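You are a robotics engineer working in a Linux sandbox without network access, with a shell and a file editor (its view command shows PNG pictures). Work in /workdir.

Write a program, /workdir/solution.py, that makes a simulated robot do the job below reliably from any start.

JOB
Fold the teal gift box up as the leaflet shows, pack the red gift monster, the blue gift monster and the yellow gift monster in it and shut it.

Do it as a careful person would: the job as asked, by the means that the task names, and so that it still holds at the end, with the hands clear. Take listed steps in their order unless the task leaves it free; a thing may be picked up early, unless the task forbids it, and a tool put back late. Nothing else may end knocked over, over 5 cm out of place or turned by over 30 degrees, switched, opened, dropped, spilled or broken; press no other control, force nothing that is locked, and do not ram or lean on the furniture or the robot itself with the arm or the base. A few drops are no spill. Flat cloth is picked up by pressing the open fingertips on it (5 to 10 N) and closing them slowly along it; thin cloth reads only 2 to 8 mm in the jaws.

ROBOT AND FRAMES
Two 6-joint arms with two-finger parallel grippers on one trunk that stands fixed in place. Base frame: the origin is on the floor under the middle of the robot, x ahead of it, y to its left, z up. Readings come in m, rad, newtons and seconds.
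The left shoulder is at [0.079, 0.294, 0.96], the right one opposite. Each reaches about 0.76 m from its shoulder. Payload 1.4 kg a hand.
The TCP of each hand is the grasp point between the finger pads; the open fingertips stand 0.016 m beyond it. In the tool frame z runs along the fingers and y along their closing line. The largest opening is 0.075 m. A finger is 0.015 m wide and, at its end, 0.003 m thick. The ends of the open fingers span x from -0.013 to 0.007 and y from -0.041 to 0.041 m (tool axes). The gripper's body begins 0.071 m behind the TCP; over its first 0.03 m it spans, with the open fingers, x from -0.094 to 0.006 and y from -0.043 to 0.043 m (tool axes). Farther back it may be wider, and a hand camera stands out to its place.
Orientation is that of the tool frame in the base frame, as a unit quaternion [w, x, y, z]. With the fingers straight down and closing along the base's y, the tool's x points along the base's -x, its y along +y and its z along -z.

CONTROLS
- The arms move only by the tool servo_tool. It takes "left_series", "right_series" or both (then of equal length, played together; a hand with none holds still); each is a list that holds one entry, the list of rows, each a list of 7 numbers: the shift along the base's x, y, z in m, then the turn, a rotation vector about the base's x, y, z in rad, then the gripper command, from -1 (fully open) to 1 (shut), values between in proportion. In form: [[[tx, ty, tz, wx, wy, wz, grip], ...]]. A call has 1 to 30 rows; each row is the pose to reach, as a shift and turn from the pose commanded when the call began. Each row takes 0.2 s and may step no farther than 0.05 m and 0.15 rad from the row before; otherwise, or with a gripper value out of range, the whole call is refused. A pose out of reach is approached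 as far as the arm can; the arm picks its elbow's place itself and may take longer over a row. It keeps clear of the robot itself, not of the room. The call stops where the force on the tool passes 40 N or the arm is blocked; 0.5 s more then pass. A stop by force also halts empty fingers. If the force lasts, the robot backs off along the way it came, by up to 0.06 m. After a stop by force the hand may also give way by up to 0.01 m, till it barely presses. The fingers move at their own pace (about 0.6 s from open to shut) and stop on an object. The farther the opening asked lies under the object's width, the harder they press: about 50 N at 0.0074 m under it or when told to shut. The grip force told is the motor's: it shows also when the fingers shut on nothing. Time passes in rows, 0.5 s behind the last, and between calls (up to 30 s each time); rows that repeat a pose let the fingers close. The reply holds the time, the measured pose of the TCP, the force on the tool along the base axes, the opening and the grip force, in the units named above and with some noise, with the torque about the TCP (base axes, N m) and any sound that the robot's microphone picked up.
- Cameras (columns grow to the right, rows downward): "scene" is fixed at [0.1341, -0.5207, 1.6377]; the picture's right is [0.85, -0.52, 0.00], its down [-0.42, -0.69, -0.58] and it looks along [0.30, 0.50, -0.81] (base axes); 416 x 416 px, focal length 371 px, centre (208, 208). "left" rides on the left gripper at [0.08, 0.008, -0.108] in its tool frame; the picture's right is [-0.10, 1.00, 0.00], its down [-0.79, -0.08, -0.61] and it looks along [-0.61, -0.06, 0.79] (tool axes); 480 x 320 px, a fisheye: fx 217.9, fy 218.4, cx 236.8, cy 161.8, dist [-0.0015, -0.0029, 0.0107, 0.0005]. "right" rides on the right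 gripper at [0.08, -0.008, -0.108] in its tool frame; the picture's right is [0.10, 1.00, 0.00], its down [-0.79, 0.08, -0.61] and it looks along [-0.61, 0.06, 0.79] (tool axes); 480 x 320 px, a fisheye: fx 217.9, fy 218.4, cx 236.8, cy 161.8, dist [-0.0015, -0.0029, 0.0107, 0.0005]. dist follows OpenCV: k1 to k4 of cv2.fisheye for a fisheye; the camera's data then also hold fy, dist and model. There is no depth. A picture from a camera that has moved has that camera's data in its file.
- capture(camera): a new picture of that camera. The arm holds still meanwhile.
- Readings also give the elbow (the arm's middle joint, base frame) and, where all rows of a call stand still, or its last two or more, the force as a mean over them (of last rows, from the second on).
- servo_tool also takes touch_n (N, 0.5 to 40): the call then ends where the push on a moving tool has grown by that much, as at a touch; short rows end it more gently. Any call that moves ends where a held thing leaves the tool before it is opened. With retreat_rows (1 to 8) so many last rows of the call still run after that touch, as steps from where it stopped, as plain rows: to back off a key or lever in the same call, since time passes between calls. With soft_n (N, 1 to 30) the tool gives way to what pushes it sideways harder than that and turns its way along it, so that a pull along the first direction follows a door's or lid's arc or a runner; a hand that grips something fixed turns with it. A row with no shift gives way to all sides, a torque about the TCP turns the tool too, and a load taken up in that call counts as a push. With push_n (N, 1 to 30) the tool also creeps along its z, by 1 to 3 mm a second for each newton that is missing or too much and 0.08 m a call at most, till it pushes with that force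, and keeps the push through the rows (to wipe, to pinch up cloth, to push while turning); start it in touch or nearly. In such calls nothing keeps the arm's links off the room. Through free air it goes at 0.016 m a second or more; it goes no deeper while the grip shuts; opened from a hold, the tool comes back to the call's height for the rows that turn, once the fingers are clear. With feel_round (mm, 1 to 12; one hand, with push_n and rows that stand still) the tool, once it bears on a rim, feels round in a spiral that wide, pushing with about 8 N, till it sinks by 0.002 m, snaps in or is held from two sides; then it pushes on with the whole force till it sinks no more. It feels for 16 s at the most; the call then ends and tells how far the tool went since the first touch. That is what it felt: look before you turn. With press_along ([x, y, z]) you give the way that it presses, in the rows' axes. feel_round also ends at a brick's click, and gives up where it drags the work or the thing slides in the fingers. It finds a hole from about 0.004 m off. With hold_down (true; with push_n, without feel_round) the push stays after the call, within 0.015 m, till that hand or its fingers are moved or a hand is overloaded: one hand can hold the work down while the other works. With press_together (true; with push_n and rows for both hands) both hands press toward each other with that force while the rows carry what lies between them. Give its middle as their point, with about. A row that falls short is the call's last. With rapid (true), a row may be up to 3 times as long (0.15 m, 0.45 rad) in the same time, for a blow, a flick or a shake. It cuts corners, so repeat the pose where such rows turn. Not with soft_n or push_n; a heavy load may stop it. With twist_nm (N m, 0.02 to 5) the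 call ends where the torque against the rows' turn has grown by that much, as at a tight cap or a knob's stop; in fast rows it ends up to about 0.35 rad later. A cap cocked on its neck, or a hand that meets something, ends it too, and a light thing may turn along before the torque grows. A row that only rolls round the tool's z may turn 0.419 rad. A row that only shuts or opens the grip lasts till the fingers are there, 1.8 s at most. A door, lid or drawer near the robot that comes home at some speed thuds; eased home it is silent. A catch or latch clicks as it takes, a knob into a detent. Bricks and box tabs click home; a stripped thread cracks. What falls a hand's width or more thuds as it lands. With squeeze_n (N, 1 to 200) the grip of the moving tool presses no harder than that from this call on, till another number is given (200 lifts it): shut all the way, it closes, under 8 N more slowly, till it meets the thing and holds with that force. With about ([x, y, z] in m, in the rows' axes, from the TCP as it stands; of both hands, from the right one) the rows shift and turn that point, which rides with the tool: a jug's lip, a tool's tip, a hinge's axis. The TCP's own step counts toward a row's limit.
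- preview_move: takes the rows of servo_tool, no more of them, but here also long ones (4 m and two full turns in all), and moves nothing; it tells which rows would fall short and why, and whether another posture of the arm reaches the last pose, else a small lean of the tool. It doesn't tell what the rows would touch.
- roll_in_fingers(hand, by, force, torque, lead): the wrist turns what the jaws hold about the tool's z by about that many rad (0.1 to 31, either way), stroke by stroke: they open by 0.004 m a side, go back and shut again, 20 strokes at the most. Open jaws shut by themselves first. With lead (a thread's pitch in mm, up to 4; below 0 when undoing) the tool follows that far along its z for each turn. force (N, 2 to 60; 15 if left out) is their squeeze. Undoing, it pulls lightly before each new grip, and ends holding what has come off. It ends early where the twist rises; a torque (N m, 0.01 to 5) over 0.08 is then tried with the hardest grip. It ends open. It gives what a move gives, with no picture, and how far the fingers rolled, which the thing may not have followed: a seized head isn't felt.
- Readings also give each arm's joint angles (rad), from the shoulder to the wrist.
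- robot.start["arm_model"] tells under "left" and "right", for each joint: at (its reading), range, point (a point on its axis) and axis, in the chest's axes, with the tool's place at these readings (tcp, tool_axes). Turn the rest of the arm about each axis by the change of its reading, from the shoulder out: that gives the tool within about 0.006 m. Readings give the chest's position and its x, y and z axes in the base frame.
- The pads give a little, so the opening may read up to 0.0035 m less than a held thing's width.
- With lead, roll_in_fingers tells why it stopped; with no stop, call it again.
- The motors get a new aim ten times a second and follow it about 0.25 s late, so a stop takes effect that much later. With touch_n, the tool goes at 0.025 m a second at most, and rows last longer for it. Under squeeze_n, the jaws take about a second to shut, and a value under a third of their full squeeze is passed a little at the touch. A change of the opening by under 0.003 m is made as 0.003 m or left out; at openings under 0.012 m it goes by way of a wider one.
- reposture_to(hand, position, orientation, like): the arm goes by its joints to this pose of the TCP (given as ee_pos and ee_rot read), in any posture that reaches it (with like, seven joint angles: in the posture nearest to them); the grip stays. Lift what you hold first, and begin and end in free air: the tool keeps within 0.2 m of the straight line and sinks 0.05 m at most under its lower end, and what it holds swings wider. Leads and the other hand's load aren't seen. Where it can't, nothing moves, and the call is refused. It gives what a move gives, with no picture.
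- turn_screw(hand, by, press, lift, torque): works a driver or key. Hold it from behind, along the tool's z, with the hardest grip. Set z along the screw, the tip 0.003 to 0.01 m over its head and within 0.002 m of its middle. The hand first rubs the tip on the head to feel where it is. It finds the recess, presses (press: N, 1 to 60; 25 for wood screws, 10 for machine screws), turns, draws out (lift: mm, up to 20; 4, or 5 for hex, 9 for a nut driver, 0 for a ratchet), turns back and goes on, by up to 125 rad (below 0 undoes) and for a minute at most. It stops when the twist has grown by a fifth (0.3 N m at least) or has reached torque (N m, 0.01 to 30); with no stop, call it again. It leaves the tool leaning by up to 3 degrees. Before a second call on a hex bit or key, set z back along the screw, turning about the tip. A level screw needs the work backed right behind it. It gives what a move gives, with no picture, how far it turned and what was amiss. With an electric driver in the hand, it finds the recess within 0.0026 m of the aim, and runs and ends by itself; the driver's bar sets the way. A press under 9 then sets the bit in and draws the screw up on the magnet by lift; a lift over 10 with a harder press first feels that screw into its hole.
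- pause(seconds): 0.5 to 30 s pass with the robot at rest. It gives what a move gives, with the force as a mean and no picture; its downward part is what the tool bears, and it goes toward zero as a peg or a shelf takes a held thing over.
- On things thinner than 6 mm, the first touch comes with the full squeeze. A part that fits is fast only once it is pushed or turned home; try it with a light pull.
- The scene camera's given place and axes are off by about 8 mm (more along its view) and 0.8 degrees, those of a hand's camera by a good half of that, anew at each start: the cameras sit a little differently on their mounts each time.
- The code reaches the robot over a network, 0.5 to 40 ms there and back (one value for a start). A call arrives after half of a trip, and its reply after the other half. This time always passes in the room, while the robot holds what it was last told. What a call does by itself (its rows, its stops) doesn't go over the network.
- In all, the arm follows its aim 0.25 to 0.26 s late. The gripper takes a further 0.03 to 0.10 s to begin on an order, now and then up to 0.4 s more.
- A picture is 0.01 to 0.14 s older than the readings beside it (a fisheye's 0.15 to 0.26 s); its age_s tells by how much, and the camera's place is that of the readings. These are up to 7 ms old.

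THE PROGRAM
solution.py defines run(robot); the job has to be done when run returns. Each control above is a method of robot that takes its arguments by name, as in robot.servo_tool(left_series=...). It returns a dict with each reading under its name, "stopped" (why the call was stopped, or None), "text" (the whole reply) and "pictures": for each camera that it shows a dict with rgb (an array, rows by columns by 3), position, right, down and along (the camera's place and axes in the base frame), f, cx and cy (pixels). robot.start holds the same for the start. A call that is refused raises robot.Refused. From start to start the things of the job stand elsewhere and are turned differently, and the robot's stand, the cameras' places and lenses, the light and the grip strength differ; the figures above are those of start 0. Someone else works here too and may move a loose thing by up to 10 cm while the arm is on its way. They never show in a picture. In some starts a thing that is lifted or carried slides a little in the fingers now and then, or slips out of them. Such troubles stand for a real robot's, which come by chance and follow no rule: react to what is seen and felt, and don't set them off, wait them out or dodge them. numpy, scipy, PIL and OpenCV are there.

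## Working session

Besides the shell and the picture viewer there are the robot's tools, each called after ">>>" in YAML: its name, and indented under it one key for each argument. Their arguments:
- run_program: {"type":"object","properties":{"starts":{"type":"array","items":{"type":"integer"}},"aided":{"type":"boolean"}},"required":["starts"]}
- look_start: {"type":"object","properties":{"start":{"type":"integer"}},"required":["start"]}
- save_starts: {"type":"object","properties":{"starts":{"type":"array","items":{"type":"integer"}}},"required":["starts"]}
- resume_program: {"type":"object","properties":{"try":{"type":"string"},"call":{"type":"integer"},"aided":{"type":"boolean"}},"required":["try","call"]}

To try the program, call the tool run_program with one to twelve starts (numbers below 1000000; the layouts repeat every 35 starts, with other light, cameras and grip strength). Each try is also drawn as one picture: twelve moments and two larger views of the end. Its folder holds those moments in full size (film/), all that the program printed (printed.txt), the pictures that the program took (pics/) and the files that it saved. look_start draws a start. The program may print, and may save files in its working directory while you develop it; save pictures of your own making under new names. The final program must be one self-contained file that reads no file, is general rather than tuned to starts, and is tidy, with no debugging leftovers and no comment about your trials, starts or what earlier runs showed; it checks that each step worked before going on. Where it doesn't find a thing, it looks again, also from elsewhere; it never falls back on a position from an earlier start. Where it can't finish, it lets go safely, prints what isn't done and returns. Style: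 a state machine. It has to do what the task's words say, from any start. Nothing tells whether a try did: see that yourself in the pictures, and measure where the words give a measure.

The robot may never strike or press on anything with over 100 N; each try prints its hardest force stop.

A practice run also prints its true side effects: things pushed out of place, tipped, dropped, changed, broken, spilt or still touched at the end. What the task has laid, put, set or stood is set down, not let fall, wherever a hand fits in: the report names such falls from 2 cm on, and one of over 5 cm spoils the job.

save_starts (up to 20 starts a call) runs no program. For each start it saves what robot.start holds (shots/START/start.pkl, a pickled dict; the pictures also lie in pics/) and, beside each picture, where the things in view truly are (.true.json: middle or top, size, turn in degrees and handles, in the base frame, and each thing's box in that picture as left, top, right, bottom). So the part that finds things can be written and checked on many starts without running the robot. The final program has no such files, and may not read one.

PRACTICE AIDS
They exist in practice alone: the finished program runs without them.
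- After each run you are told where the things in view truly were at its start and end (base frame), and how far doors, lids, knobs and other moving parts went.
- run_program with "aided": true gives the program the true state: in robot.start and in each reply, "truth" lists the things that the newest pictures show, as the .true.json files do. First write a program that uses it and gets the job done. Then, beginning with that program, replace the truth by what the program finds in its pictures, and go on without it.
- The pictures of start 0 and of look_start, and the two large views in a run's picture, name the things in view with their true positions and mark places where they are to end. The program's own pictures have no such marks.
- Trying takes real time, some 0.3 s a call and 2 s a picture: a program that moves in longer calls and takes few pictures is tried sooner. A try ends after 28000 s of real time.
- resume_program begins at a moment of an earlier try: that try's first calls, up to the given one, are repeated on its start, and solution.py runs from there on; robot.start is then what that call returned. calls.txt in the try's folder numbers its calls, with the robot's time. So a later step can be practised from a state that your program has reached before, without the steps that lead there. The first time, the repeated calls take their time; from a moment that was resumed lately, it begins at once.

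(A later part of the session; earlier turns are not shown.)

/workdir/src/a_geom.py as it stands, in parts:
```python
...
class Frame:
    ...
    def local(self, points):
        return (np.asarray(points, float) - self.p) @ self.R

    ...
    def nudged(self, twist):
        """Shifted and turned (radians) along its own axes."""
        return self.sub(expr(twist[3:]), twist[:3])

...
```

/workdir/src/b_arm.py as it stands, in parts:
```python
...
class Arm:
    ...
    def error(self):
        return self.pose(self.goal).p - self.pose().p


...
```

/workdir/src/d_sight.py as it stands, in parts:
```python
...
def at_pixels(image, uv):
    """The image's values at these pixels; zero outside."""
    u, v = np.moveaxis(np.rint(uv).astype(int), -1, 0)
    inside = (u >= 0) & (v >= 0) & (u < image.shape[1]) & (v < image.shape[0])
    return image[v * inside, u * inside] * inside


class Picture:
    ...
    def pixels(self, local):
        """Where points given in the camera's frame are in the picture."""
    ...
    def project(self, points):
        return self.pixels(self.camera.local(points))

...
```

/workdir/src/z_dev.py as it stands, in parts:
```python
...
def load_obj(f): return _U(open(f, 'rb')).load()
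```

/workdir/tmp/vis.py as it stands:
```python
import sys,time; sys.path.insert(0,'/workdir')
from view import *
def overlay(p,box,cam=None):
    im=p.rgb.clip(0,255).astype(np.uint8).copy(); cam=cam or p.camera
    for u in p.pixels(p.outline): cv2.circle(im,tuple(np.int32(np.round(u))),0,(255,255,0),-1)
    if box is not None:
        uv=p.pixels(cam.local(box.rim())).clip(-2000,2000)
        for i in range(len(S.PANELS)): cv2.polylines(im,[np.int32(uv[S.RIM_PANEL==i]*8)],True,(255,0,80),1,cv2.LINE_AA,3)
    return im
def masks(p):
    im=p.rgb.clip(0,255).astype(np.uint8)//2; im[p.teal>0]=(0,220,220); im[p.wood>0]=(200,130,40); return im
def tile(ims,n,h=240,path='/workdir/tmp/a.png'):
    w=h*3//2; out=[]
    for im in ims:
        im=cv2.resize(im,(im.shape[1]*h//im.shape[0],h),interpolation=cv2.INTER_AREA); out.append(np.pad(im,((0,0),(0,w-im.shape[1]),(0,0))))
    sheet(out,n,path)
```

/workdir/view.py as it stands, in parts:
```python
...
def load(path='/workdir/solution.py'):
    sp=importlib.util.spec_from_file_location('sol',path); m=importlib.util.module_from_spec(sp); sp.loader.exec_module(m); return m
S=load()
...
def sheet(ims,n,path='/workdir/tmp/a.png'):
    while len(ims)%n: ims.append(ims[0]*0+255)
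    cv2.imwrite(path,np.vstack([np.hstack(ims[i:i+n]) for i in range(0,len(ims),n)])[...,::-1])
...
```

>>> run_program:
  starts: [0,9,15,23,26,33]
  aided: true

```text
start 0: the program ran to its end; ended at 19 s after 16 calls; force stops 0; side effects: none; picture: runs/071_start0/film.png
truly, at the start (base frame, m): teal gift box middle [0.521, 0.232, 0.741], turned -28.0 degrees; gift monster middle [0.586, -0.062, 0.76], turned 111.0 degrees; teal gift box inside top [0.522, 0.233, 0.743], turned -28.0 degrees; gift monster middle [0.51, -0.091, 0.759], turned 111.0 degrees; gift monster middle [0.436, -0.12, 0.76], turned 111.0 degrees; teal gift box left front ear middle [0.374, 0.197, 0.741], turned to -0.0 degrees (shut 90.0, open 0.0); teal gift box left side middle [0.421, 0.285, 0.741], turned to 0.0 degrees (shut 90.0, open 0.0); teal gift box front wall middle [0.474, 0.145, 0.741], turned to -0.0 degrees (shut 90.0, open 0.0); teal gift box wall top middle [0.461, 0.12, 0.741], turned to -0.0 degrees (shut 90.0, open 0.0); teal gift box inner wall middle [0.448, 0.096, 0.741], turned to -0.0 degrees (shut 90.0, open 0.0); teal gift box left back ear middle [0.467, 0.372, 0.741], turned to 0.0 degrees (shut 90.0, open 0.0); teal gift box back wall middle [0.567, 0.319, 0.741], turned to -0.0 degrees (shut 90.0, open 0.0); teal gift box right front ear middle [0.574, 0.09, 0.741], turned to -0.0 degrees (shut 90.0, open 0.0); teal gift box right side middle [0.621, 0.178, 0.741], turned to 0.0 degrees (shut 90.0, open 0.0); teal gift box left lid wing middle [0.522, 0.453, 0.741], turned to 0.0 degrees (shut 90.0, open 0.0); teal gift box right back ear middle [0.667, 0.265, 0.741], turned to 0.0 degrees (shut 90.0, open 0.0)
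truly, at the end (base frame, m): teal gift box middle [0.521, 0.232, 0.741], turned -28.0 degrees; gift monster middle [0.586, -0.062, 0.76], turned 111.0 degrees; teal gift box inside top [0.522, 0.233, 0.743], turned -28.0 degrees; gift monster middle [0.51, -0.091, 0.759], turned 111.0 degrees; gift monster middle [0.436, -0.12, 0.76], turned 111.0 degrees; teal gift box left back ear middle [0.467, 0.372, 0.741], turned to 0.0 degrees (shut 90.0, open 0.0); teal gift box inner wall middle [0.448, 0.096, 0.741], turned to -0.0 degrees (shut 90.0, open 0.0); gift tray middle [0.511, -0.091, 0.745], turned 111.0 degrees; teal gift box wall top middle [0.461, 0.12, 0.741], turned to -0.0 degrees (shut 90.0, open 0.0); teal gift box left side middle [0.421, 0.285, 0.741], turned to 0.0 degrees (shut 90.0, open 0.0); teal gift box left lid wing middle [0.522, 0.453, 0.741], turned to 0.0 degrees (shut 90.0, open 0.0); teal gift box front wall middle [0.474, 0.145, 0.741], turned to -0.0 degrees (shut 90.0, open 0.0); teal gift box right front ear middle [0.574, 0.09, 0.741], turned to -0.0 degrees (shut 90.0, open 0.0); teal gift box back wall middle [0.567, 0.319, 0.741], turned to -0.0 degrees (shut 90.0, open 0.0); teal gift box lid middle [0.612, 0.401, 0.741], turned to 0.0 degrees (shut 90.0, open 0.0); teal gift box left front ear middle [0.374, 0.197, 0.741], turned to -0.0 degrees (shut 90.0, open 0.0)
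truly, parts that move: teal gift box left front ear turns from 90 (shut) to 0 (open) degrees: -0 at the start, -0 to -0 on the way, -0 at the end; teal gift box left side turns from 90 (shut) to 0 (open) degrees: 0 at the start, 0 to 0 on the way, 0 at the end; teal gift box front wall turns from 90 (shut) to 0 (open) degrees: -0 at the start, -0 to -0 on the way, -0 at the end; teal gift box wall top turns from 90 (shut) to 0 (open) degrees: -0 at the start, -0 to -0 on the way, -0 at the end; teal gift box inner wall turns from 90 (shut) to 0 (open) degrees: -0 at the start, -0 to -0 on the way, -0 at the end; teal gift box left back ear turns from 90 (shut) to 0 (open) degrees: 0 at the start, 0 to 0 on the way, 0 at the end; teal gift box back wall turns from 90 (shut) to 0 (open) degrees: -0 at the start, -0 to -0 on the way, -0 at the end; teal gift box right front ear turns from 90 (shut) to 0 (open) degrees: -0 at the start, -0 to -0 on the way, -0 at the end

start 9: the program ran to its end; ended at 17 s after 16 calls; force stops 0; side effects: none; picture: runs/071_start9/film.png
truly, at the start (base frame, m): teal gift box middle [0.388, 0.173, 0.741], turned -97.0 degrees; gift monster middle [0.296, -0.203, 0.76], turned 25.0 degrees; teal gift box inside top [0.39, 0.173, 0.743], turned -97.0 degrees; gift monster middle [0.261, -0.129, 0.759], turned 25.0 degrees; gift monster middle [0.226, -0.057, 0.76], turned 25.0 degrees; gift tray middle [0.261, -0.13, 0.745], turned 25.0 degrees; teal gift box front wall middle [0.29, 0.185, 0.741], turned to -0.0 degrees (shut 90.0, open 0.0); teal gift box right front ear middle [0.275, 0.072, 0.741], turned to -0.0 degrees (shut 90.0, open 0.0); teal gift box wall top middle [0.262, 0.188, 0.741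], turned to -0.0 degrees (shut 90.0, open 0.0); teal gift box inner wall middle [0.235, 0.191, 0.741], turned to 0.0 degrees (shut 90.0, open 0.0); teal gift box right side middle [0.375, 0.06, 0.741], turned to 0.0 degrees (shut 90.0, open 0.0); teal gift box left front ear middle [0.302, 0.298, 0.741], turned to -0.0 degrees (shut 90.0, open 0.0); teal gift box right back ear middle [0.472, 0.049, 0.741], turned to 0.0 degrees (shut 90.0, open 0.0); teal gift box left side middle [0.402, 0.286, 0.741], turned to 0.0 degrees (shut 90.0, open 0.0); teal gift box back wall middle [0.486, 0.161, 0.741], turned to -0.0 degrees (shut 90.0, open 0.0); teal gift box left back ear middle [0.499, 0.274, 0.741], turned to 0.0 degrees (shut 90.0, open 0.0)
truly, at the end (base frame, m): teal gift box middle [0.388, 0.173, 0.741], turned -97.0 degrees; gift monster middle [0.296, -0.203, 0.76], turned 25.0 degrees; teal gift box inside top [0.39, 0.173, 0.743], turned -97.0 degrees; gift monster middle [0.261, -0.129, 0.759], turned 25.0 degrees; gift monster middle [0.226, -0.057, 0.76], turned 25.0 degrees; teal gift box left side middle [0.402, 0.286, 0.741], turned to 0.0 degrees (shut 90.0, open 0.0); teal gift box left front ear middle [0.302, 0.298, 0.741], turned to -0.0 degrees (shut 90.0, open 0.0); teal gift box right side middle [0.375, 0.06, 0.741], turned to 0.0 degrees (shut 90.0, open 0.0); teal gift box right back ear middle [0.472, 0.049, 0.741], turned to 0.0 degrees (shut 90.0, open 0.0); gift tray middle [0.261, -0.13, 0.745], turned 25.0 degrees; teal gift box left back ear middle [0.499, 0.274, 0.741], turned to 0.0 degrees (shut 90.0, open 0.0); teal gift box front wall middle [0.29, 0.185, 0.741], turned to -0.0 degrees (shut 90.0, open 0.0); teal gift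 box wall top middle [0.262, 0.188, 0.741], turned to -0.0 degrees (shut 90.0, open 0.0); teal gift box right front ear middle [0.275, 0.072, 0.741], turned to -0.0 degrees (shut 90.0, open 0.0); teal gift box inner wall middle [0.235, 0.191, 0.741], turned to 0.0 degrees (shut 90.0, open 0.0); teal gift box right lid wing middle [0.57, 0.047, 0.741], turned to 0.0 degrees (shut 90.0, open 0.0)
truly, parts that move: teal gift box front wall turns from 90 (shut) to 0 (open) degrees: -0 at the start, -0 to -0 on the way, -0 at the end; teal gift box right front ear turns from 90 (shut) to 0 (open) degrees: -0 at the start, -0 to -0 on the way, -0 at the end; teal gift box wall top turns from 90 (shut) to 0 (open) degrees: -0 at the start, -0 to -0 on the way, -0 at the end; teal gift box inner wall turns from 90 (shut) to 0 (open) degrees: 0 at the start, 0 to 0 on the way, 0 at the end; teal gift box right side turns from 90 (shut) to 0 (open) degrees: 0 at the start, 0 to 0 on the way, 0 at the end; teal gift box left front ear turns from 90 (shut) to 0 (open) degrees: -0 at the start, -0 to -0 on the way, -0 at the end; teal gift box right back ear turns from 90 (shut) to 0 (open) degrees: 0 at the start, 0 to 0 on the way, 0 at the end; teal gift box left side turns from 90 (shut) to 0 (open) degrees: 0 at the start, 0 to 0 on the way, 0 at the end

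start 15: the program ran to its end; ended at 13 s after 16 calls; force stops 0; side effects: none; picture: runs/071_start15/film.png
truly, at the start (base frame, m): teal gift box middle [0.329, 0.015, 0.741], turned -14.0 degrees; gift monster middle [0.328, -0.256, 0.76], turned -69.0 degrees; teal gift box inside top [0.329, 0.016, 0.743], turned -14.0 degrees; gift monster middle [0.403, -0.227, 0.759], turned -69.0 degrees; gift monster middle [0.478, -0.198, 0.76], turned -69.0 degrees; teal gift box left side middle [0.218, 0.042, 0.741], turned to -0.0 degrees (shut 90.0, open 0.0); teal gift box back wall middle [0.352, 0.11, 0.741], turned to -0.0 degrees (shut 90.0, open 0.0); teal gift box left back ear middle [0.242, 0.137, 0.741], turned to 0.0 degrees (shut 90.0, open 0.0); gift tray middle [0.403, -0.227, 0.745], turned -69.0 degrees; teal gift box front wall middle [0.305, -0.081, 0.741], turned to -0.0 degrees (shut 90.0, open 0.0); teal gift box left front ear middle [0.194, -0.055, 0.741], turned to -0.0 degrees (shut 90.0, open 0.0); teal gift box wall top middle [0.298, -0.108, 0.741], turned to -0.0 degrees (shut 90.0, open 0.0); teal gift box inner wall middle [0.291, -0.135, 0.741], turned to -0.0 degrees (shut 90.0, open 0.0); teal gift box right side middle [0.439, -0.013, 0.741], turned to 0.0 degrees (shut 90.0, open 0.0); teal gift box right back ear middle [0.462, 0.083, 0.741], turned to 0.0 degrees (shut 90.0, open 0.0); teal gift box lid middle [0.375, 0.201, 0.741], turned to 0.0 degrees (shut 90.0, open 0.0)
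truly, at the end (base frame, m): teal gift box middle [0.329, 0.015, 0.741], turned -14.0 degrees; gift monster middle [0.328, -0.256, 0.76], turned -69.0 degrees; teal gift box inside top [0.329, 0.016, 0.743], turned -14.0 degrees; gift monster middle [0.403, -0.227, 0.759], turned -69.0 degrees; gift monster middle [0.478, -0.198, 0.76], turned -69.0 degrees; teal gift box inner wall middle [0.291, -0.135, 0.741], turned to -0.0 degrees (shut 90.0, open 0.0); teal gift box wall top middle [0.298, -0.108, 0.741], turned to -0.0 degrees (shut 90.0, open 0.0); teal gift box left lid wing middle [0.276, 0.229, 0.741], turned to 0.0 degrees (shut 90.0, open 0.0); teal gift box lid middle [0.375, 0.201, 0.741], turned to 0.0 degrees (shut 90.0, open 0.0); teal gift box front wall middle [0.305, -0.081, 0.741], turned to -0.0 degrees (shut 90.0, open 0.0); gift tray middle [0.403, -0.227, 0.745], turned -69.0 degrees; teal gift box right front ear middle [0.415, -0.11, 0.741], turned to -0.0 degrees (shut 90.0, open 0.0); teal gift box lid flap middle [0.397, 0.288, 0.741], turned to 0.0 degrees (shut 90.0, open 0.0); teal gift box left back ear middle [0.242, 0.137, 0.741], turned to 0.0 degrees (shut 90.0, open 0.0); teal gift box back wall middle [0.352, 0.11, 0.741], turned to -0.0 degrees (shut 90.0, open 0.0); teal gift box right lid wing middle [0.476, 0.179, 0.741], turned to 0.0 degrees (shut 90.0, open 0.0)
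truly, parts that move: teal gift box left side turns from 90 (shut) to 0 (open) degrees: -0 at the start, -0 to -0 on the way, -0 at the end; teal gift box back wall turns from 90 (shut) to 0 (open) degrees: -0 at the start, -0 to -0 on the way, -0 at the end; teal gift box left back ear turns from 90 (shut) to 0 (open) degrees: 0 at the start, 0 to 0 on the way, 0 at the end; teal gift box front wall turns from 90 (shut) to 0 (open) degrees: -0 at the start, -0 to -0 on the way, -0 at the end; teal gift box left front ear turns from 90 (shut) to 0 (open) degrees: -0 at the start, -0 to -0 on the way, -0 at the end; teal gift box wall top turns from 90 (shut) to 0 (open) degrees: -0 at the start, -0 to -0 on the way, -0 at the end; teal gift box inner wall turns from 90 (shut) to 0 (open) degrees: -0 at the start, -0 to -0 on the way, -0 at the end; teal gift box right side turns from 90 (shut) to 0 (open) degrees: 0 at the start, 0 to 0 on the way, 0 at the end

start 23: the program ran to its end; ended at 14 s after 16 calls; force stops 0; side effects: none; picture: runs/071_start23/film.png
truly, at the start (base frame, m): teal gift box middle [0.439, 0.131, 0.741], turned 6.0 degrees; gift monster middle [0.392, -0.147, 0.76], turned -88.0 degrees; teal gift box inside top [0.439, 0.132, 0.743], turned 6.0 degrees; gift monster middle [0.473, -0.145, 0.759], turned -88.0 degrees; gift monster middle [0.553, -0.143, 0.76], turned -88.0 degrees; teal gift box left side middle [0.326, 0.118, 0.741], turned to 0.0 degrees (shut 90.0, open 0.0); teal gift box left front ear middle [0.337, 0.019, 0.741], turned to -0.0 degrees (shut 90.0, open 0.0); teal gift box left back ear middle [0.315, 0.215, 0.741], turned to 0.0 degrees (shut 90.0, open 0.0); gift tray middle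 [0.472, -0.145, 0.745], turned -88.0 degrees; teal gift box front wall middle [0.45, 0.032, 0.741], turned to -0.0 degrees (shut 90.0, open 0.0); teal gift box back wall middle [0.428, 0.229, 0.741], turned to -0.0 degrees (shut 90.0, open 0.0); teal gift box wall top middle [0.453, 0.005, 0.741], turned to -0.0 degrees (shut 90.0, open 0.0); teal gift box inner wall middle [0.456, -0.023, 0.741], turned to -0.0 degrees (shut 90.0, open 0.0); teal gift box left lid wing middle [0.314, 0.313, 0.741], turned to 0.0 degrees (shut 90.0, open 0.0); teal gift box lid middle [0.417, 0.322, 0.741], turned to 0.0 degrees (shut 90.0, open 0.0); teal gift box right side middle [0.552, 0.143, 0.741], turned to 0.0 degrees (shut 90.0, open 0.0)
truly, at the end (base frame, m): teal gift box middle [0.439, 0.131, 0.741], turned 6.0 degrees; gift monster middle [0.392, -0.147, 0.76], turned -88.0 degrees; teal gift box inside top [0.439, 0.132, 0.743], turned 6.0 degrees; gift monster middle [0.473, -0.145, 0.759], turned -88.0 degrees; gift monster middle [0.553, -0.143, 0.76], turned -88.0 degrees; teal gift box left lid wing middle [0.314, 0.313, 0.741], turned to 0.0 degrees (shut 90.0, open 0.0); teal gift box inner wall middle [0.456, -0.023, 0.741], turned to -0.0 degrees (shut 90.0, open 0.0); teal gift box wall top middle [0.453, 0.005, 0.741], turned to -0.0 degrees (shut 90.0, open 0.0); teal gift box left front ear middle [0.337, 0.019, 0.741], turned to -0.0 degrees (shut 90.0, open 0.0); teal gift box lid middle [0.417, 0.322, 0.741], turned to 0.0 degrees (shut 90.0, open 0.0); teal gift box front wall middle [0.45, 0.032, 0.741], turned to -0.0 degrees (shut 90.0, open 0.0); teal gift box lid flap middle [0.407, 0.41, 0.741], turned to 0.0 degrees (shut 90.0, open 0.0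); gift tray middle [0.472, -0.145, 0.745], turned -88.0 degrees; teal gift box left back ear middle [0.315, 0.215, 0.741], turned to 0.0 degrees (shut 90.0, open 0.0); teal gift box back wall middle [0.428, 0.229, 0.741], turned to -0.0 degrees (shut 90.0, open 0.0); teal gift box right lid wing middle [0.519, 0.336, 0.741], turned to 0.0 degrees (shut 90.0, open 0.0)
truly, parts that move: teal gift box left side turns from 90 (shut) to 0 (open) degrees: 0 at the start, 0 to 0 on the way, 0 at the end; teal gift box left front ear turns from 90 (shut) to 0 (open) degrees: -0 at the start, -0 to -0 on the way, -0 at the end; teal gift box left back ear turns from 90 (shut) to 0 (open) degrees: 0 at the start, 0 to 0 on the way, 0 at the end; teal gift box front wall turns from 90 (shut) to 0 (open) degrees: -0 at the start, -0 to -0 on the way, -0 at the end; teal gift box back wall turns from 90 (shut) to 0 (open) degrees: -0 at the start, -0 to -0 on the way, -0 at the end; teal gift box wall top turns from 90 (shut) to 0 (open) degrees: -0 at the start, -0 to -0 on the way, -0 at the end; teal gift box inner wall turns from 90 (shut) to 0 (open) degrees: -0 at the start, -0 to -0 on the way, -0 at the end; teal gift box left lid wing turns from 90 (shut) to 0 (open) degrees: 0 at the start, 0 to 0 on the way, 0 at the end

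start 26: the program ran to its end; ended at 20 s after 16 calls; force stops 0; side effects: none; picture: runs/071_start26/film.png
truly, at the start (base frame, m): teal gift box middle [0.387, 0.177, 0.741], turned 72.0 degrees; gift monster middle [0.319, -0.275, 0.76], turned 27.0 degrees; teal gift box inside top [0.386, 0.177, 0.743], turned 72.0 degrees; gift monster middle [0.283, -0.203, 0.759], turned 27.0 degrees; gift monster middle [0.246, -0.132, 0.76], turned 27.0 degrees; teal gift box left back ear middle [0.258, 0.1, 0.741], turned to 0.0 degrees (shut 90.0, open 0.0); teal gift box left side middle [0.351, 0.069, 0.741], turned to 0.0 degrees (shut 90.0, open 0.0); gift tray middle [0.283, -0.204, 0.745], turned 27.0 degrees; teal gift box left lid wing middle [0.169, 0.141, 0.741], turned to 0.0 degrees (shut 90.0, open 0.0); teal gift box back wall middle [0.294, 0.208, 0.741], turned to -0.0 degrees (shut 90.0, open 0.0); teal gift box left front ear middle [0.446, 0.037, 0.741], turned to -0.0 degrees (shut 90.0, open 0.0); teal gift box lid middle [0.205, 0.238, 0.741], turned to -0.0 degrees (shut 90.0, open 0.0); teal gift box front wall middle [0.481, 0.145, 0.741], turned to -0.0 degrees (shut 90.0, open 0.0); teal gift box wall top middle [0.507, 0.137, 0.741], turned to -0.0 degrees (shut 90.0, open 0.0); teal gift box lid flap middle [0.121, 0.266, 0.741], turned to -0.0 degrees (shut 90.0, open 0.0); teal gift box right back ear middle [0.33, 0.315, 0.741], turned to 0.0 degrees (shut 90.0, open 0.0)
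truly, at the end (base frame, m): teal gift box middle [0.387, 0.177, 0.741], turned 72.0 degrees; gift monster middle [0.319, -0.275, 0.76], turned 27.0 degrees; teal gift box inside top [0.386, 0.177, 0.743], turned 72.0 degrees; gift monster middle [0.283, -0.203, 0.759], turned 27.0 degrees; gift monster middle [0.246, -0.132, 0.76], turned 27.0 degrees; teal gift box right back ear middle [0.33, 0.315, 0.741], turned to 0.0 degrees (shut 90.0, open 0.0); teal gift box left side middle [0.351, 0.069, 0.741], turned to 0.0 degrees (shut 90.0, open 0.0); teal gift box right lid wing middle [0.235, 0.336, 0.741], turned to 0.0 degrees (shut 90.0, open 0.0); teal gift box left front ear middle [0.446, 0.037, 0.741], turned to -0.0 degrees (shut 90.0, open 0.0); teal gift box right side middle [0.423, 0.284, 0.741], turned to -0.0 degrees (shut 90.0, open 0.0); gift tray middle [0.283, -0.204, 0.745], turned 27.0 degrees; teal gift box back wall middle [0.294, 0.208, 0.741], turned to -0.0 degrees (shut 90.0, open 0.0); teal gift box left back ear middle [0.258, 0.1, 0.741], turned to 0.0 degrees (shut 90.0, open 0.0); teal gift box lid middle [0.205, 0.238, 0.741], turned to -0.0 degrees (shut 90.0, open 0.0); teal gift box front wall middle [0.481, 0.145, 0.741], turned to -0.0 degrees (shut 90.0, open 0.0); teal gift box right front ear middle [0.518, 0.253, 0.741], turned to -0.0 degrees (shut 90.0, open 0.0)
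truly, parts that move: teal gift box left back ear turns from 90 (shut) to 0 (open) degrees: 0 at the start, 0 to 0 on the way, 0 at the end; teal gift box left side turns from 90 (shut) to 0 (open) degrees: 0 at the start, 0 to 0 on the way, 0 at the end; teal gift box left lid wing turns from 90 (shut) to 0 (open) degrees: 0 at the start, 0 to 0 on the way, 0 at the end; teal gift box back wall turns from 90 (shut) to 0 (open) degrees: -0 at the start, -0 to -0 on the way, -0 at the end; teal gift box left front ear turns from 90 (shut) to 0 (open) degrees: -0 at the start, -0 to -0 on the way, -0 at the end; teal gift box lid turns from 90 (shut) to 0 (open) degrees: -0 at the start, -0 to -0 on the way, -0 at the end; teal gift box front wall turns from 90 (shut) to 0 (open) degrees: -0 at the start, -0 to -0 on the way, -0 at the end; teal gift box wall top turns from 90 (shut) to 0 (open) degrees: -0 at the start, -0 to -0 on the way, -0 at the end

start 33: the program ran to its end; ended at 16 s after 16 calls; force stops 0; side effects: none; picture: runs/071_start33/film.png
truly, at the start (base frame, m): teal gift box middle [0.534, 0.1, 0.741], turned -169.0 degrees; gift monster middle [0.342, -0.112, 0.76], turned -165.0 degrees; teal gift box inside top [0.534, 0.099, 0.743], turned -169.0 degrees; gift monster middle [0.363, -0.19, 0.759], turned -165.0 degrees; gift monster middle [0.385, -0.267, 0.76], turned -165.0 degrees; teal gift box right side middle [0.422, 0.079, 0.741], turned to 0.0 degrees (shut 90.0, open 0.0); teal gift box right front ear middle [0.403, 0.177, 0.741], turned to -0.0 degrees (shut 90.0, open 0.0); teal gift box right back ear middle [0.441, -0.018, 0.741], turned to 0.0 degrees (shut 90.0, open 0.0); gift tray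 middle [0.363, -0.189, 0.745], turned -165.0 degrees; teal gift box front wall middle [0.515, 0.197, 0.741], turned to -0.0 degrees (shut 90.0, open 0.0); teal gift box wall top middle [0.51, 0.225, 0.741], turned to -0.0 degrees (shut 90.0, open 0.0); teal gift box right lid wing middle [0.47, -0.111, 0.741], turned to 0.0 degrees (shut 90.0, open 0.0); teal gift box back wall middle [0.553, 0.003, 0.741], turned to -0.0 degrees (shut 90.0, open 0.0); teal gift box inner wall middle [0.504, 0.252, 0.741], turned to -0.0 degrees (shut 90.0, open 0.0); teal gift box lid middle [0.57, -0.088, 0.741], turned to 0.0 degrees (shut 90.0, open 0.0); teal gift box left side middle [0.645, 0.122, 0.741], turned to 0.0 degrees (shut 90.0, open 0.0)
truly, at the end (base frame, m): teal gift box middle [0.534, 0.1, 0.741], turned -169.0 degrees; gift monster middle [0.342, -0.112, 0.76], turned -165.0 degrees; teal gift box inside top [0.534, 0.099, 0.743], turned -169.0 degrees; gift monster middle [0.363, -0.19, 0.759], turned -165.0 degrees; gift monster middle [0.385, -0.267, 0.76], turned -165.0 degrees; teal gift box right lid wing middle [0.47, -0.111, 0.741], turned to 0.0 degrees (shut 90.0, open 0.0); teal gift box right front ear middle [0.403, 0.177, 0.741], turned to -0.0 degrees (shut 90.0, open 0.0); gift tray middle [0.363, -0.189, 0.745], turned -165.0 degrees; teal gift box inner wall middle [0.504, 0.252, 0.741], turned to -0.0 degrees (shut 90.0, open 0.0); teal gift box wall top middle [0.51, 0.225, 0.741], turned to -0.0 degrees (shut 90.0, open 0.0); teal gift box front wall middle [0.515, 0.197, 0.741], turned to -0.0 degrees (shut 90.0, open 0.0); teal gift box lid flap middle [0.587, -0.176, 0.741], turned to 0.0 degrees (shut 90.0, open 0.0); teal gift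 box lid middle [0.57, -0.088, 0.741], turned to 0.0 degrees (shut 90.0, open 0.0); teal gift box right back ear middle [0.441, -0.018, 0.741], turned to 0.0 degrees (shut 90.0, open 0.0); teal gift box right side middle [0.422, 0.079, 0.741], turned to 0.0 degrees (shut 90.0, open 0.0); teal gift box back wall middle [0.553, 0.003, 0.741], turned to -0.0 degrees (shut 90.0, open 0.0)
truly, parts that move: teal gift box right side turns from 90 (shut) to 0 (open) degrees: 0 at the start, 0 to 0 on the way, 0 at the end; teal gift box right front ear turns from 90 (shut) to 0 (open) degrees: -0 at the start, -0 to -0 on the way, -0 at the end; teal gift box right back ear turns from 90 (shut) to 0 (open) degrees: 0 at the start, 0 to 0 on the way, 0 at the end; teal gift box front wall turns from 90 (shut) to 0 (open) degrees: -0 at the start, -0 to -0 on the way, -0 at the end; teal gift box wall top turns from 90 (shut) to 0 (open) degrees: -0 at the start, -0 to -0 on the way, -0 at the end; teal gift box right lid wing turns from 90 (shut) to 0 (open) degrees: 0 at the start, 0 to 0 on the way, 0 at the end; teal gift box back wall turns from 90 (shut) to 0 (open) degrees: -0 at the start, -0 to -0 on the way, -0 at the end; teal gift box inner wall turns from 90 (shut) to 0 (open) degrees: -0 at the start, -0 to -0 on the way, -0 at the end
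```

```bash
cd /workdir; tail -n 9 runs/071_start*/out.txt | cut -c1-150; cat > tmp/rp.py <<'E'
"""Load a run's checkpoint."""
from vis import *
import glob
def ck(run,n=-1):
    f=sorted(glob.glob(f'/workdir/runs/{run}/ck_*.pkl'),key=lambda f:int(f.split('ck_')[1].split('_')[0]))[n]
    return S.load_obj(f)[0]
def logof(run): return pickle.load(open(f'/workdir/runs/{run}/log.pkl','rb'))
E
cd tmp; cat > t2.py <<'E'
from rp import *
np.set_printoptions(precision=1,suppress=True,linewidth=200)
ims=[]
for s in (0,9,15,23,26,33):
    j=ck(f'071_start{s}')
    print(s,[np.round([p.chi for p in ps]).tolist() for b,ps in j.sightings])
    for e in j.eyes: print('   ',e.error*np.repeat([1e3,1,1e3],[6,3,3]))
    if s in (0,26): ims+=[overlay(ps[k],b) for k in (0,1) for b,ps in j.sightings[1:]]
tile(ims,4,220)
E
python3 t2.py
```

```text
==> runs/071_start0/out.txt <==
   ODD 11 None {'taken': ''}
   ODD 12 None {'taken': ''}
sight [530.399 233.221 -27.718] 180185 282
   ODD 14 None {'taken': ''}
   ODD 15 None {'taken': ''}
   ODD 16 None {'taken': ''}
sight [523.229 235.564 -27.342] 139114 710
[518.454 240.843 -26.984] box [521 232 741] -28 t0 
== END None after call 16 t=18.8 box [521 232 741] -28 t0 

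==> runs/071_start15/out.txt <==
   ODD 11 None {'taken': ''}
   ODD 12 None {'taken': ''}
sight [334.296   7.146 -13.998] 192124 0
   ODD 14 None {'taken': ''}
   ODD 15 None {'taken': ''}
   ODD 16 None {'taken': ''}
sight [330.327  15.775 -13.938] 173273 14
[323.958  24.811 -11.85 ] box [329  15 741] -14 t0 
== END None after call 16 t=13.0 box [329  15 741] -14 t0 

==> runs/071_start23/out.txt <==
   ODD 11 None {'taken': ''}
   ODD 12 None {'taken': ''}
sight [438.412 131.693   5.745] 197561 119
   ODD 14 None {'taken': ''}
   ODD 15 None {'taken': ''}
   ODD 16 None {'taken': ''}
sight [439.624 128.034   5.512] 189094 174
[438.198 130.414   6.525] box [439 131 741] 6 t0 
== END None after call 16 t=13.4 box [439 131 741] 6 t0 

==> runs/071_start26/out.txt <==
   ODD 11 None {'taken': ''}
   ODD 12 None {'taken': ''}
sight [390.18  181.665  72.365] 163113 2
   ODD 14 None {'taken': ''}
   ODD 15 None {'taken': ''}
   ODD 16 None {'taken': ''}
sight [386.876 179.694  72.122] 127829 2236
[384.853 179.632  71.932] box [387 177 741] 72 t0 
== END None after call 16 t=19.6 box [387 177 741] 72 t0 

==> runs/071_start33/out.txt <==
   ODD 11 None {'taken': ''}
   ODD 12 None {'taken': ''}
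sight [ 536.561  100.826 -168.858] 175312 188
   ODD 14 None {'taken': ''}
   ODD 15 None {'taken': ''}
   ODD 16 None {'taken': ''}
sight [ 536.408  100.45  -168.954] 130244 436
[ 535.543  100.817 -169.349] box [534 100 741] -169 t0 
== END None after call 16 t=16.0 box [534 100 741] -169 t0 

==> runs/071_start9/out.txt <==
   ODD 11 None {'taken': ''}
   ODD 12 None {'taken': ''}
sight [386.353 177.042 -96.043] 180017 134
   ODD 14 None {'taken': ''}
   ODD 15 None {'taken': ''}
   ODD 16 None {'taken': ''}
sight [383.221 173.522 -96.848] 127104 231
[381.503 169.581 -97.042] box [388 173 741] -97 t0 
== END None after call 16 t=16.7 box [388 173 741] -97 t0 
0 [[3.0, 1.0, 0.0], [2.0, 0.0, 0.0], [2.0, 0.0, 0.0], [3.0, 2.0, 0.0]]
    [ -9.8 -22.   41.1 -30.2  20.  -40.8  -1.2  -4.7  -0.3 -12.5   0.1   7.4]
    [ 20.1  -3.   17.2 -61.4   0.  -18.3   0.7   0.3  -3.7   0.4   3.7  -0.6]
    [  0.    0.    0.    0.    0.    0.    1.5  -2.9   2.6  -1.    0.9 -16. ]
9 [[1.0, 0.0, 0.0], [1.0, 1.0, 0.0], [1.0, 2.0, 0.0], [3.0, 1.0, 0.0], [3.0, 2.0, 0.0]]
    [-14.7   0.    2.7  16.7 -52.4  -2.8   0.4   1.1  -3.9  -4.2  -5.3  -4.1]
    [ -4.   -6.8  22.5  -7.9  -6.8 -56.7  -4.2  -2.9   2.7   3.8   3.6  -3.2]
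    [ 0.   0.   0.   0.   0.   0.  -3.1  0.3 10.  -1.3  3.2 -4.4]
15 [[7.0, 2.0, 0.0], [3.0, 2.0, 0.0], [1.0, 1.0, 0.0], [6.0, 2.0, 1.0], [3.0, 0.0, 1.0]]
    [-47.   -9.   13.   64.2  -2.3  -3.1   1.6  -1.5   8.4  -8.7   2.4   0.8]
    [ 20.8  -7.5  13.1 -55.5 -50.   -6.5  -1.7   0.6  -5.8 -10.6  -1.1  -0.5]
    [  0.    0.    0.    0.    0.    0.   16.9  11.  -22.7 -12.   -3.3 -23.8]
23 [[2.0, 3.0, 0.0], [4.0, 4.0, 0.0], [4.0, 3.0, 0.0], [1.0, 2.0, 0.0], [4.0, 3.0, 0.0]]
    [ 17.9 -15.5  17.6  -4.6  39.4  -1.7  -5.9  -6.2  -4.6  -3.3  -3.9   1.6]
    [ 10.2  15.  -12.8   9.1  18.9 -27.1  -0.5  -1.8   7.6  -0.9   1.1  -3.2]
    [ 0.   0.   0.   0.   0.   0.   9.  -1.7  2.2 -6.1 15.3 -5.3]
26 [[1.0, 2.0, 0.0], [2.0, 1.0, 0.0], [1.0, 2.0, 0.0], [1.0, 0.0, 0.0]]
    [-27.2  -9.3  11.9   5.  -27.5 -19.3   1.6  -0.9   2.3  -6.3   0.3   2.1]
    [ 14.1  -4.6  15.2 -30.6  14.2 -22.    1.7   2.3  -3.4   1.3  -1.8  -6.3]
    [ 0.   0.   0.   0.   0.   0.   2.9  0.9  1.8  3.4 18.2 -2.9]
33 [[1.0, 2.0, 0.0], [8.0, 2.0, 0.0], [8.0, 2.0, 0.0], [8.0, 1.0, 0.0], [6.0, 3.0, 0.0]]
    [ -6.5   1.6  -2.   -2.8 -19.3  -0.8  -0.2   0.7  -2.6  -3.5   7.9   6.5]
    [-10.2   6.8  -5.9  21.   -9.2  12.1  -5.7  -3.    0.9 -10.1  -6.1   1.8]
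    [ 0.   0.   0.   0.   0.   0.  -5.1 -3.4  1.8 12.6  8.7 -2.4]
```

View /workdir/tmp/a.png

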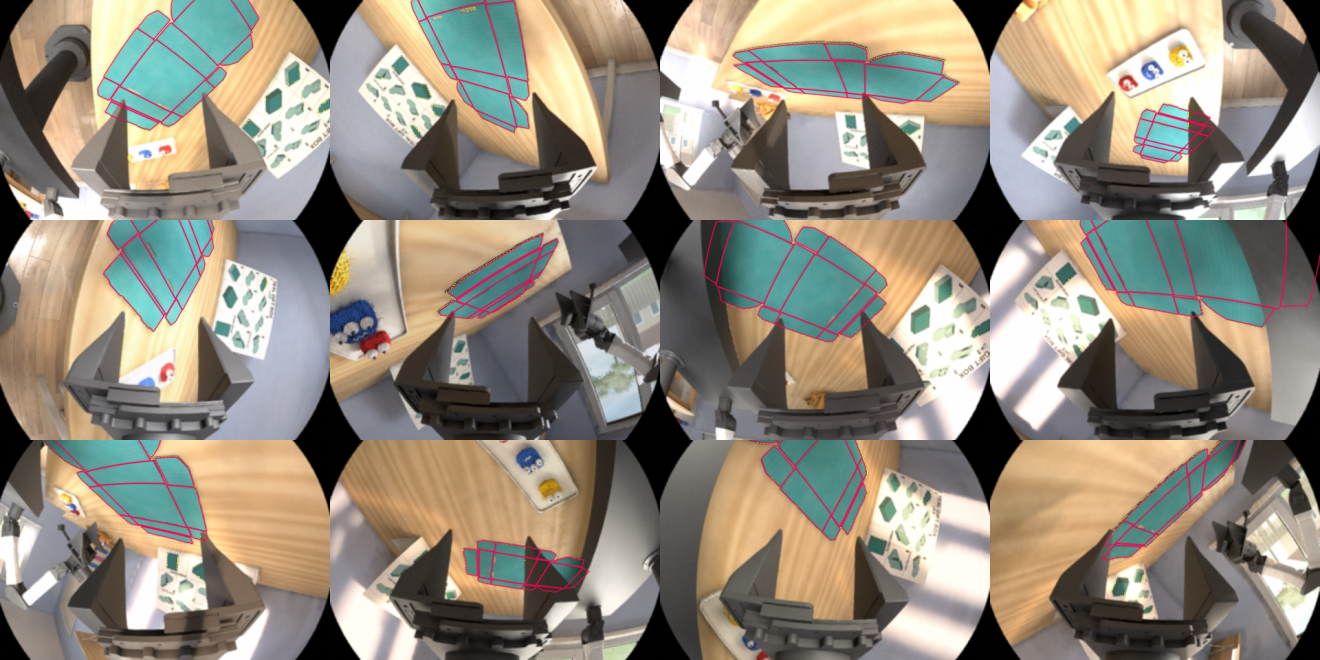

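```bash
cd /workdir/tmp; cat > t2.py <<'E'
from rp import *
ims=[]
for s in (0,9,15,23,26,33):
    j=ck(f'071_start{s}')
    for k in (0,1):
        ps=[p[k] for b,p in j.sightings]; M=ps[0].given.nudged(j.eyes[k].error[6:])
        g=np.max([p.rgb[...,0] for p in ps],0)
        for sg in (-1,1):
            P=np.array([(x,sg*37.5,z) for x,z in ((7,16),(-6,16),(7,0),(7,-16),(-27,-5))],float)
            uv=ps[0].pixels(M.local(P)); c=np.int32(ps[0].pixels(ps[0].given.local(P[0])))+(0,8)
            crop=cv2.resize(g[c[1]-22:c[1]+22,c[0]-15:c[0]+15],None,fx=5,fy=5,interpolation=cv2.INTER_CUBIC).clip(0,255).astype(np.uint8)
            crop=np.dstack([crop]*3)
            for u in uv: cv2.circle(crop,tuple(np.int32((u-c+(15.5,22.5))*5)),2,(255,0,0),-1)
            cv2.putText(crop,f'{s} {k}',(2,12),0,0.4,(0,0,255),1); ims.append(crop)
sheet(ims,8)
E
python3 t2.py
```

```text
(no output)
```

View /workdir/tmp/a.png

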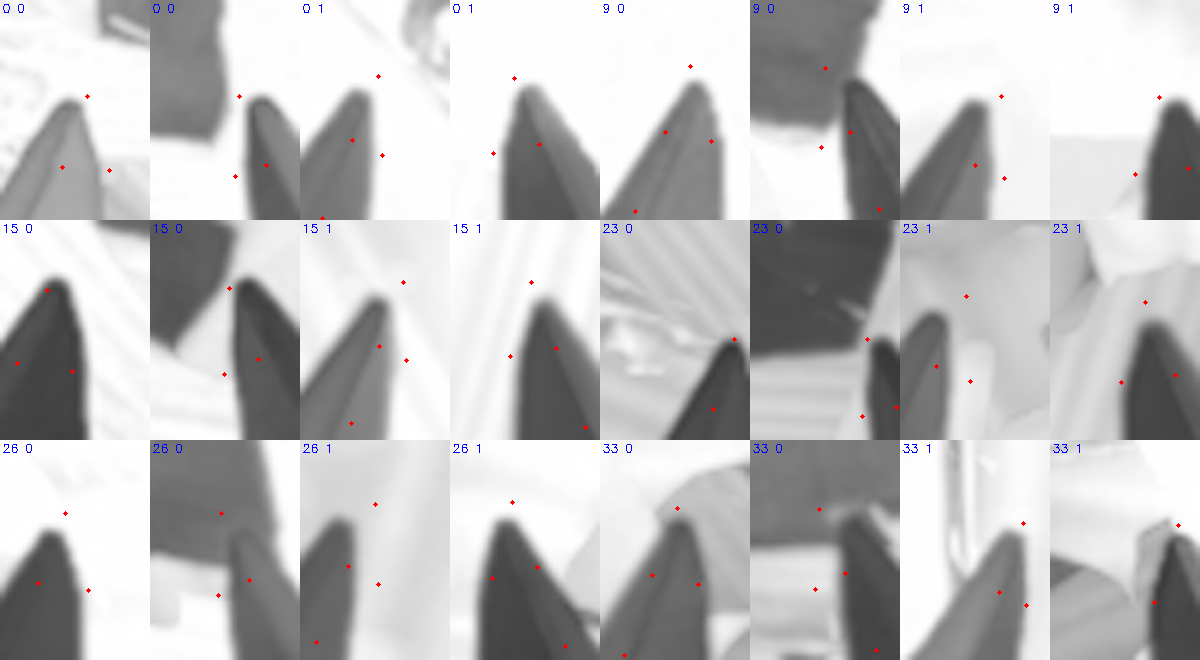

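```bash
cd /workdir/tmp; cat > t2.py <<'E'
from rp import *
ims=[]
G=np.stack(np.meshgrid(np.arange(900,50,-5.),np.arange(900,-450,-5.),[740.],indexing='ij'),-1)[:,:,0]
for s in (0,9,15,23,26,33):
    j=ck(f'071_start{s}'); P=[p for b,ps in j.sightings for p in ps]
    W=np.array([S.at_pixels(p.wood,p.project(G)) for p in P]); T=np.array([S.at_pixels(p.teal,p.project(G)) for p in P])
    for p in (j.sightings[1][1][0],j.sightings[1][1][1],j.sightings[0][1][2]):
        uv=p.project(G).astype(np.float32); ims.append(cv2.remap(p.rgb,uv[...,0],uv[...,1],cv2.INTER_LINEAR).clip(0,255).astype(np.uint8))
    ims.append(np.dstack([W.sum(0)*30,W.sum(0)*15+T.sum(0)*20,T.sum(0)*30]).clip(0,255).astype(np.uint8))
sheet(ims,4)
E
python3 t2.py
```

```text
(no output)
```

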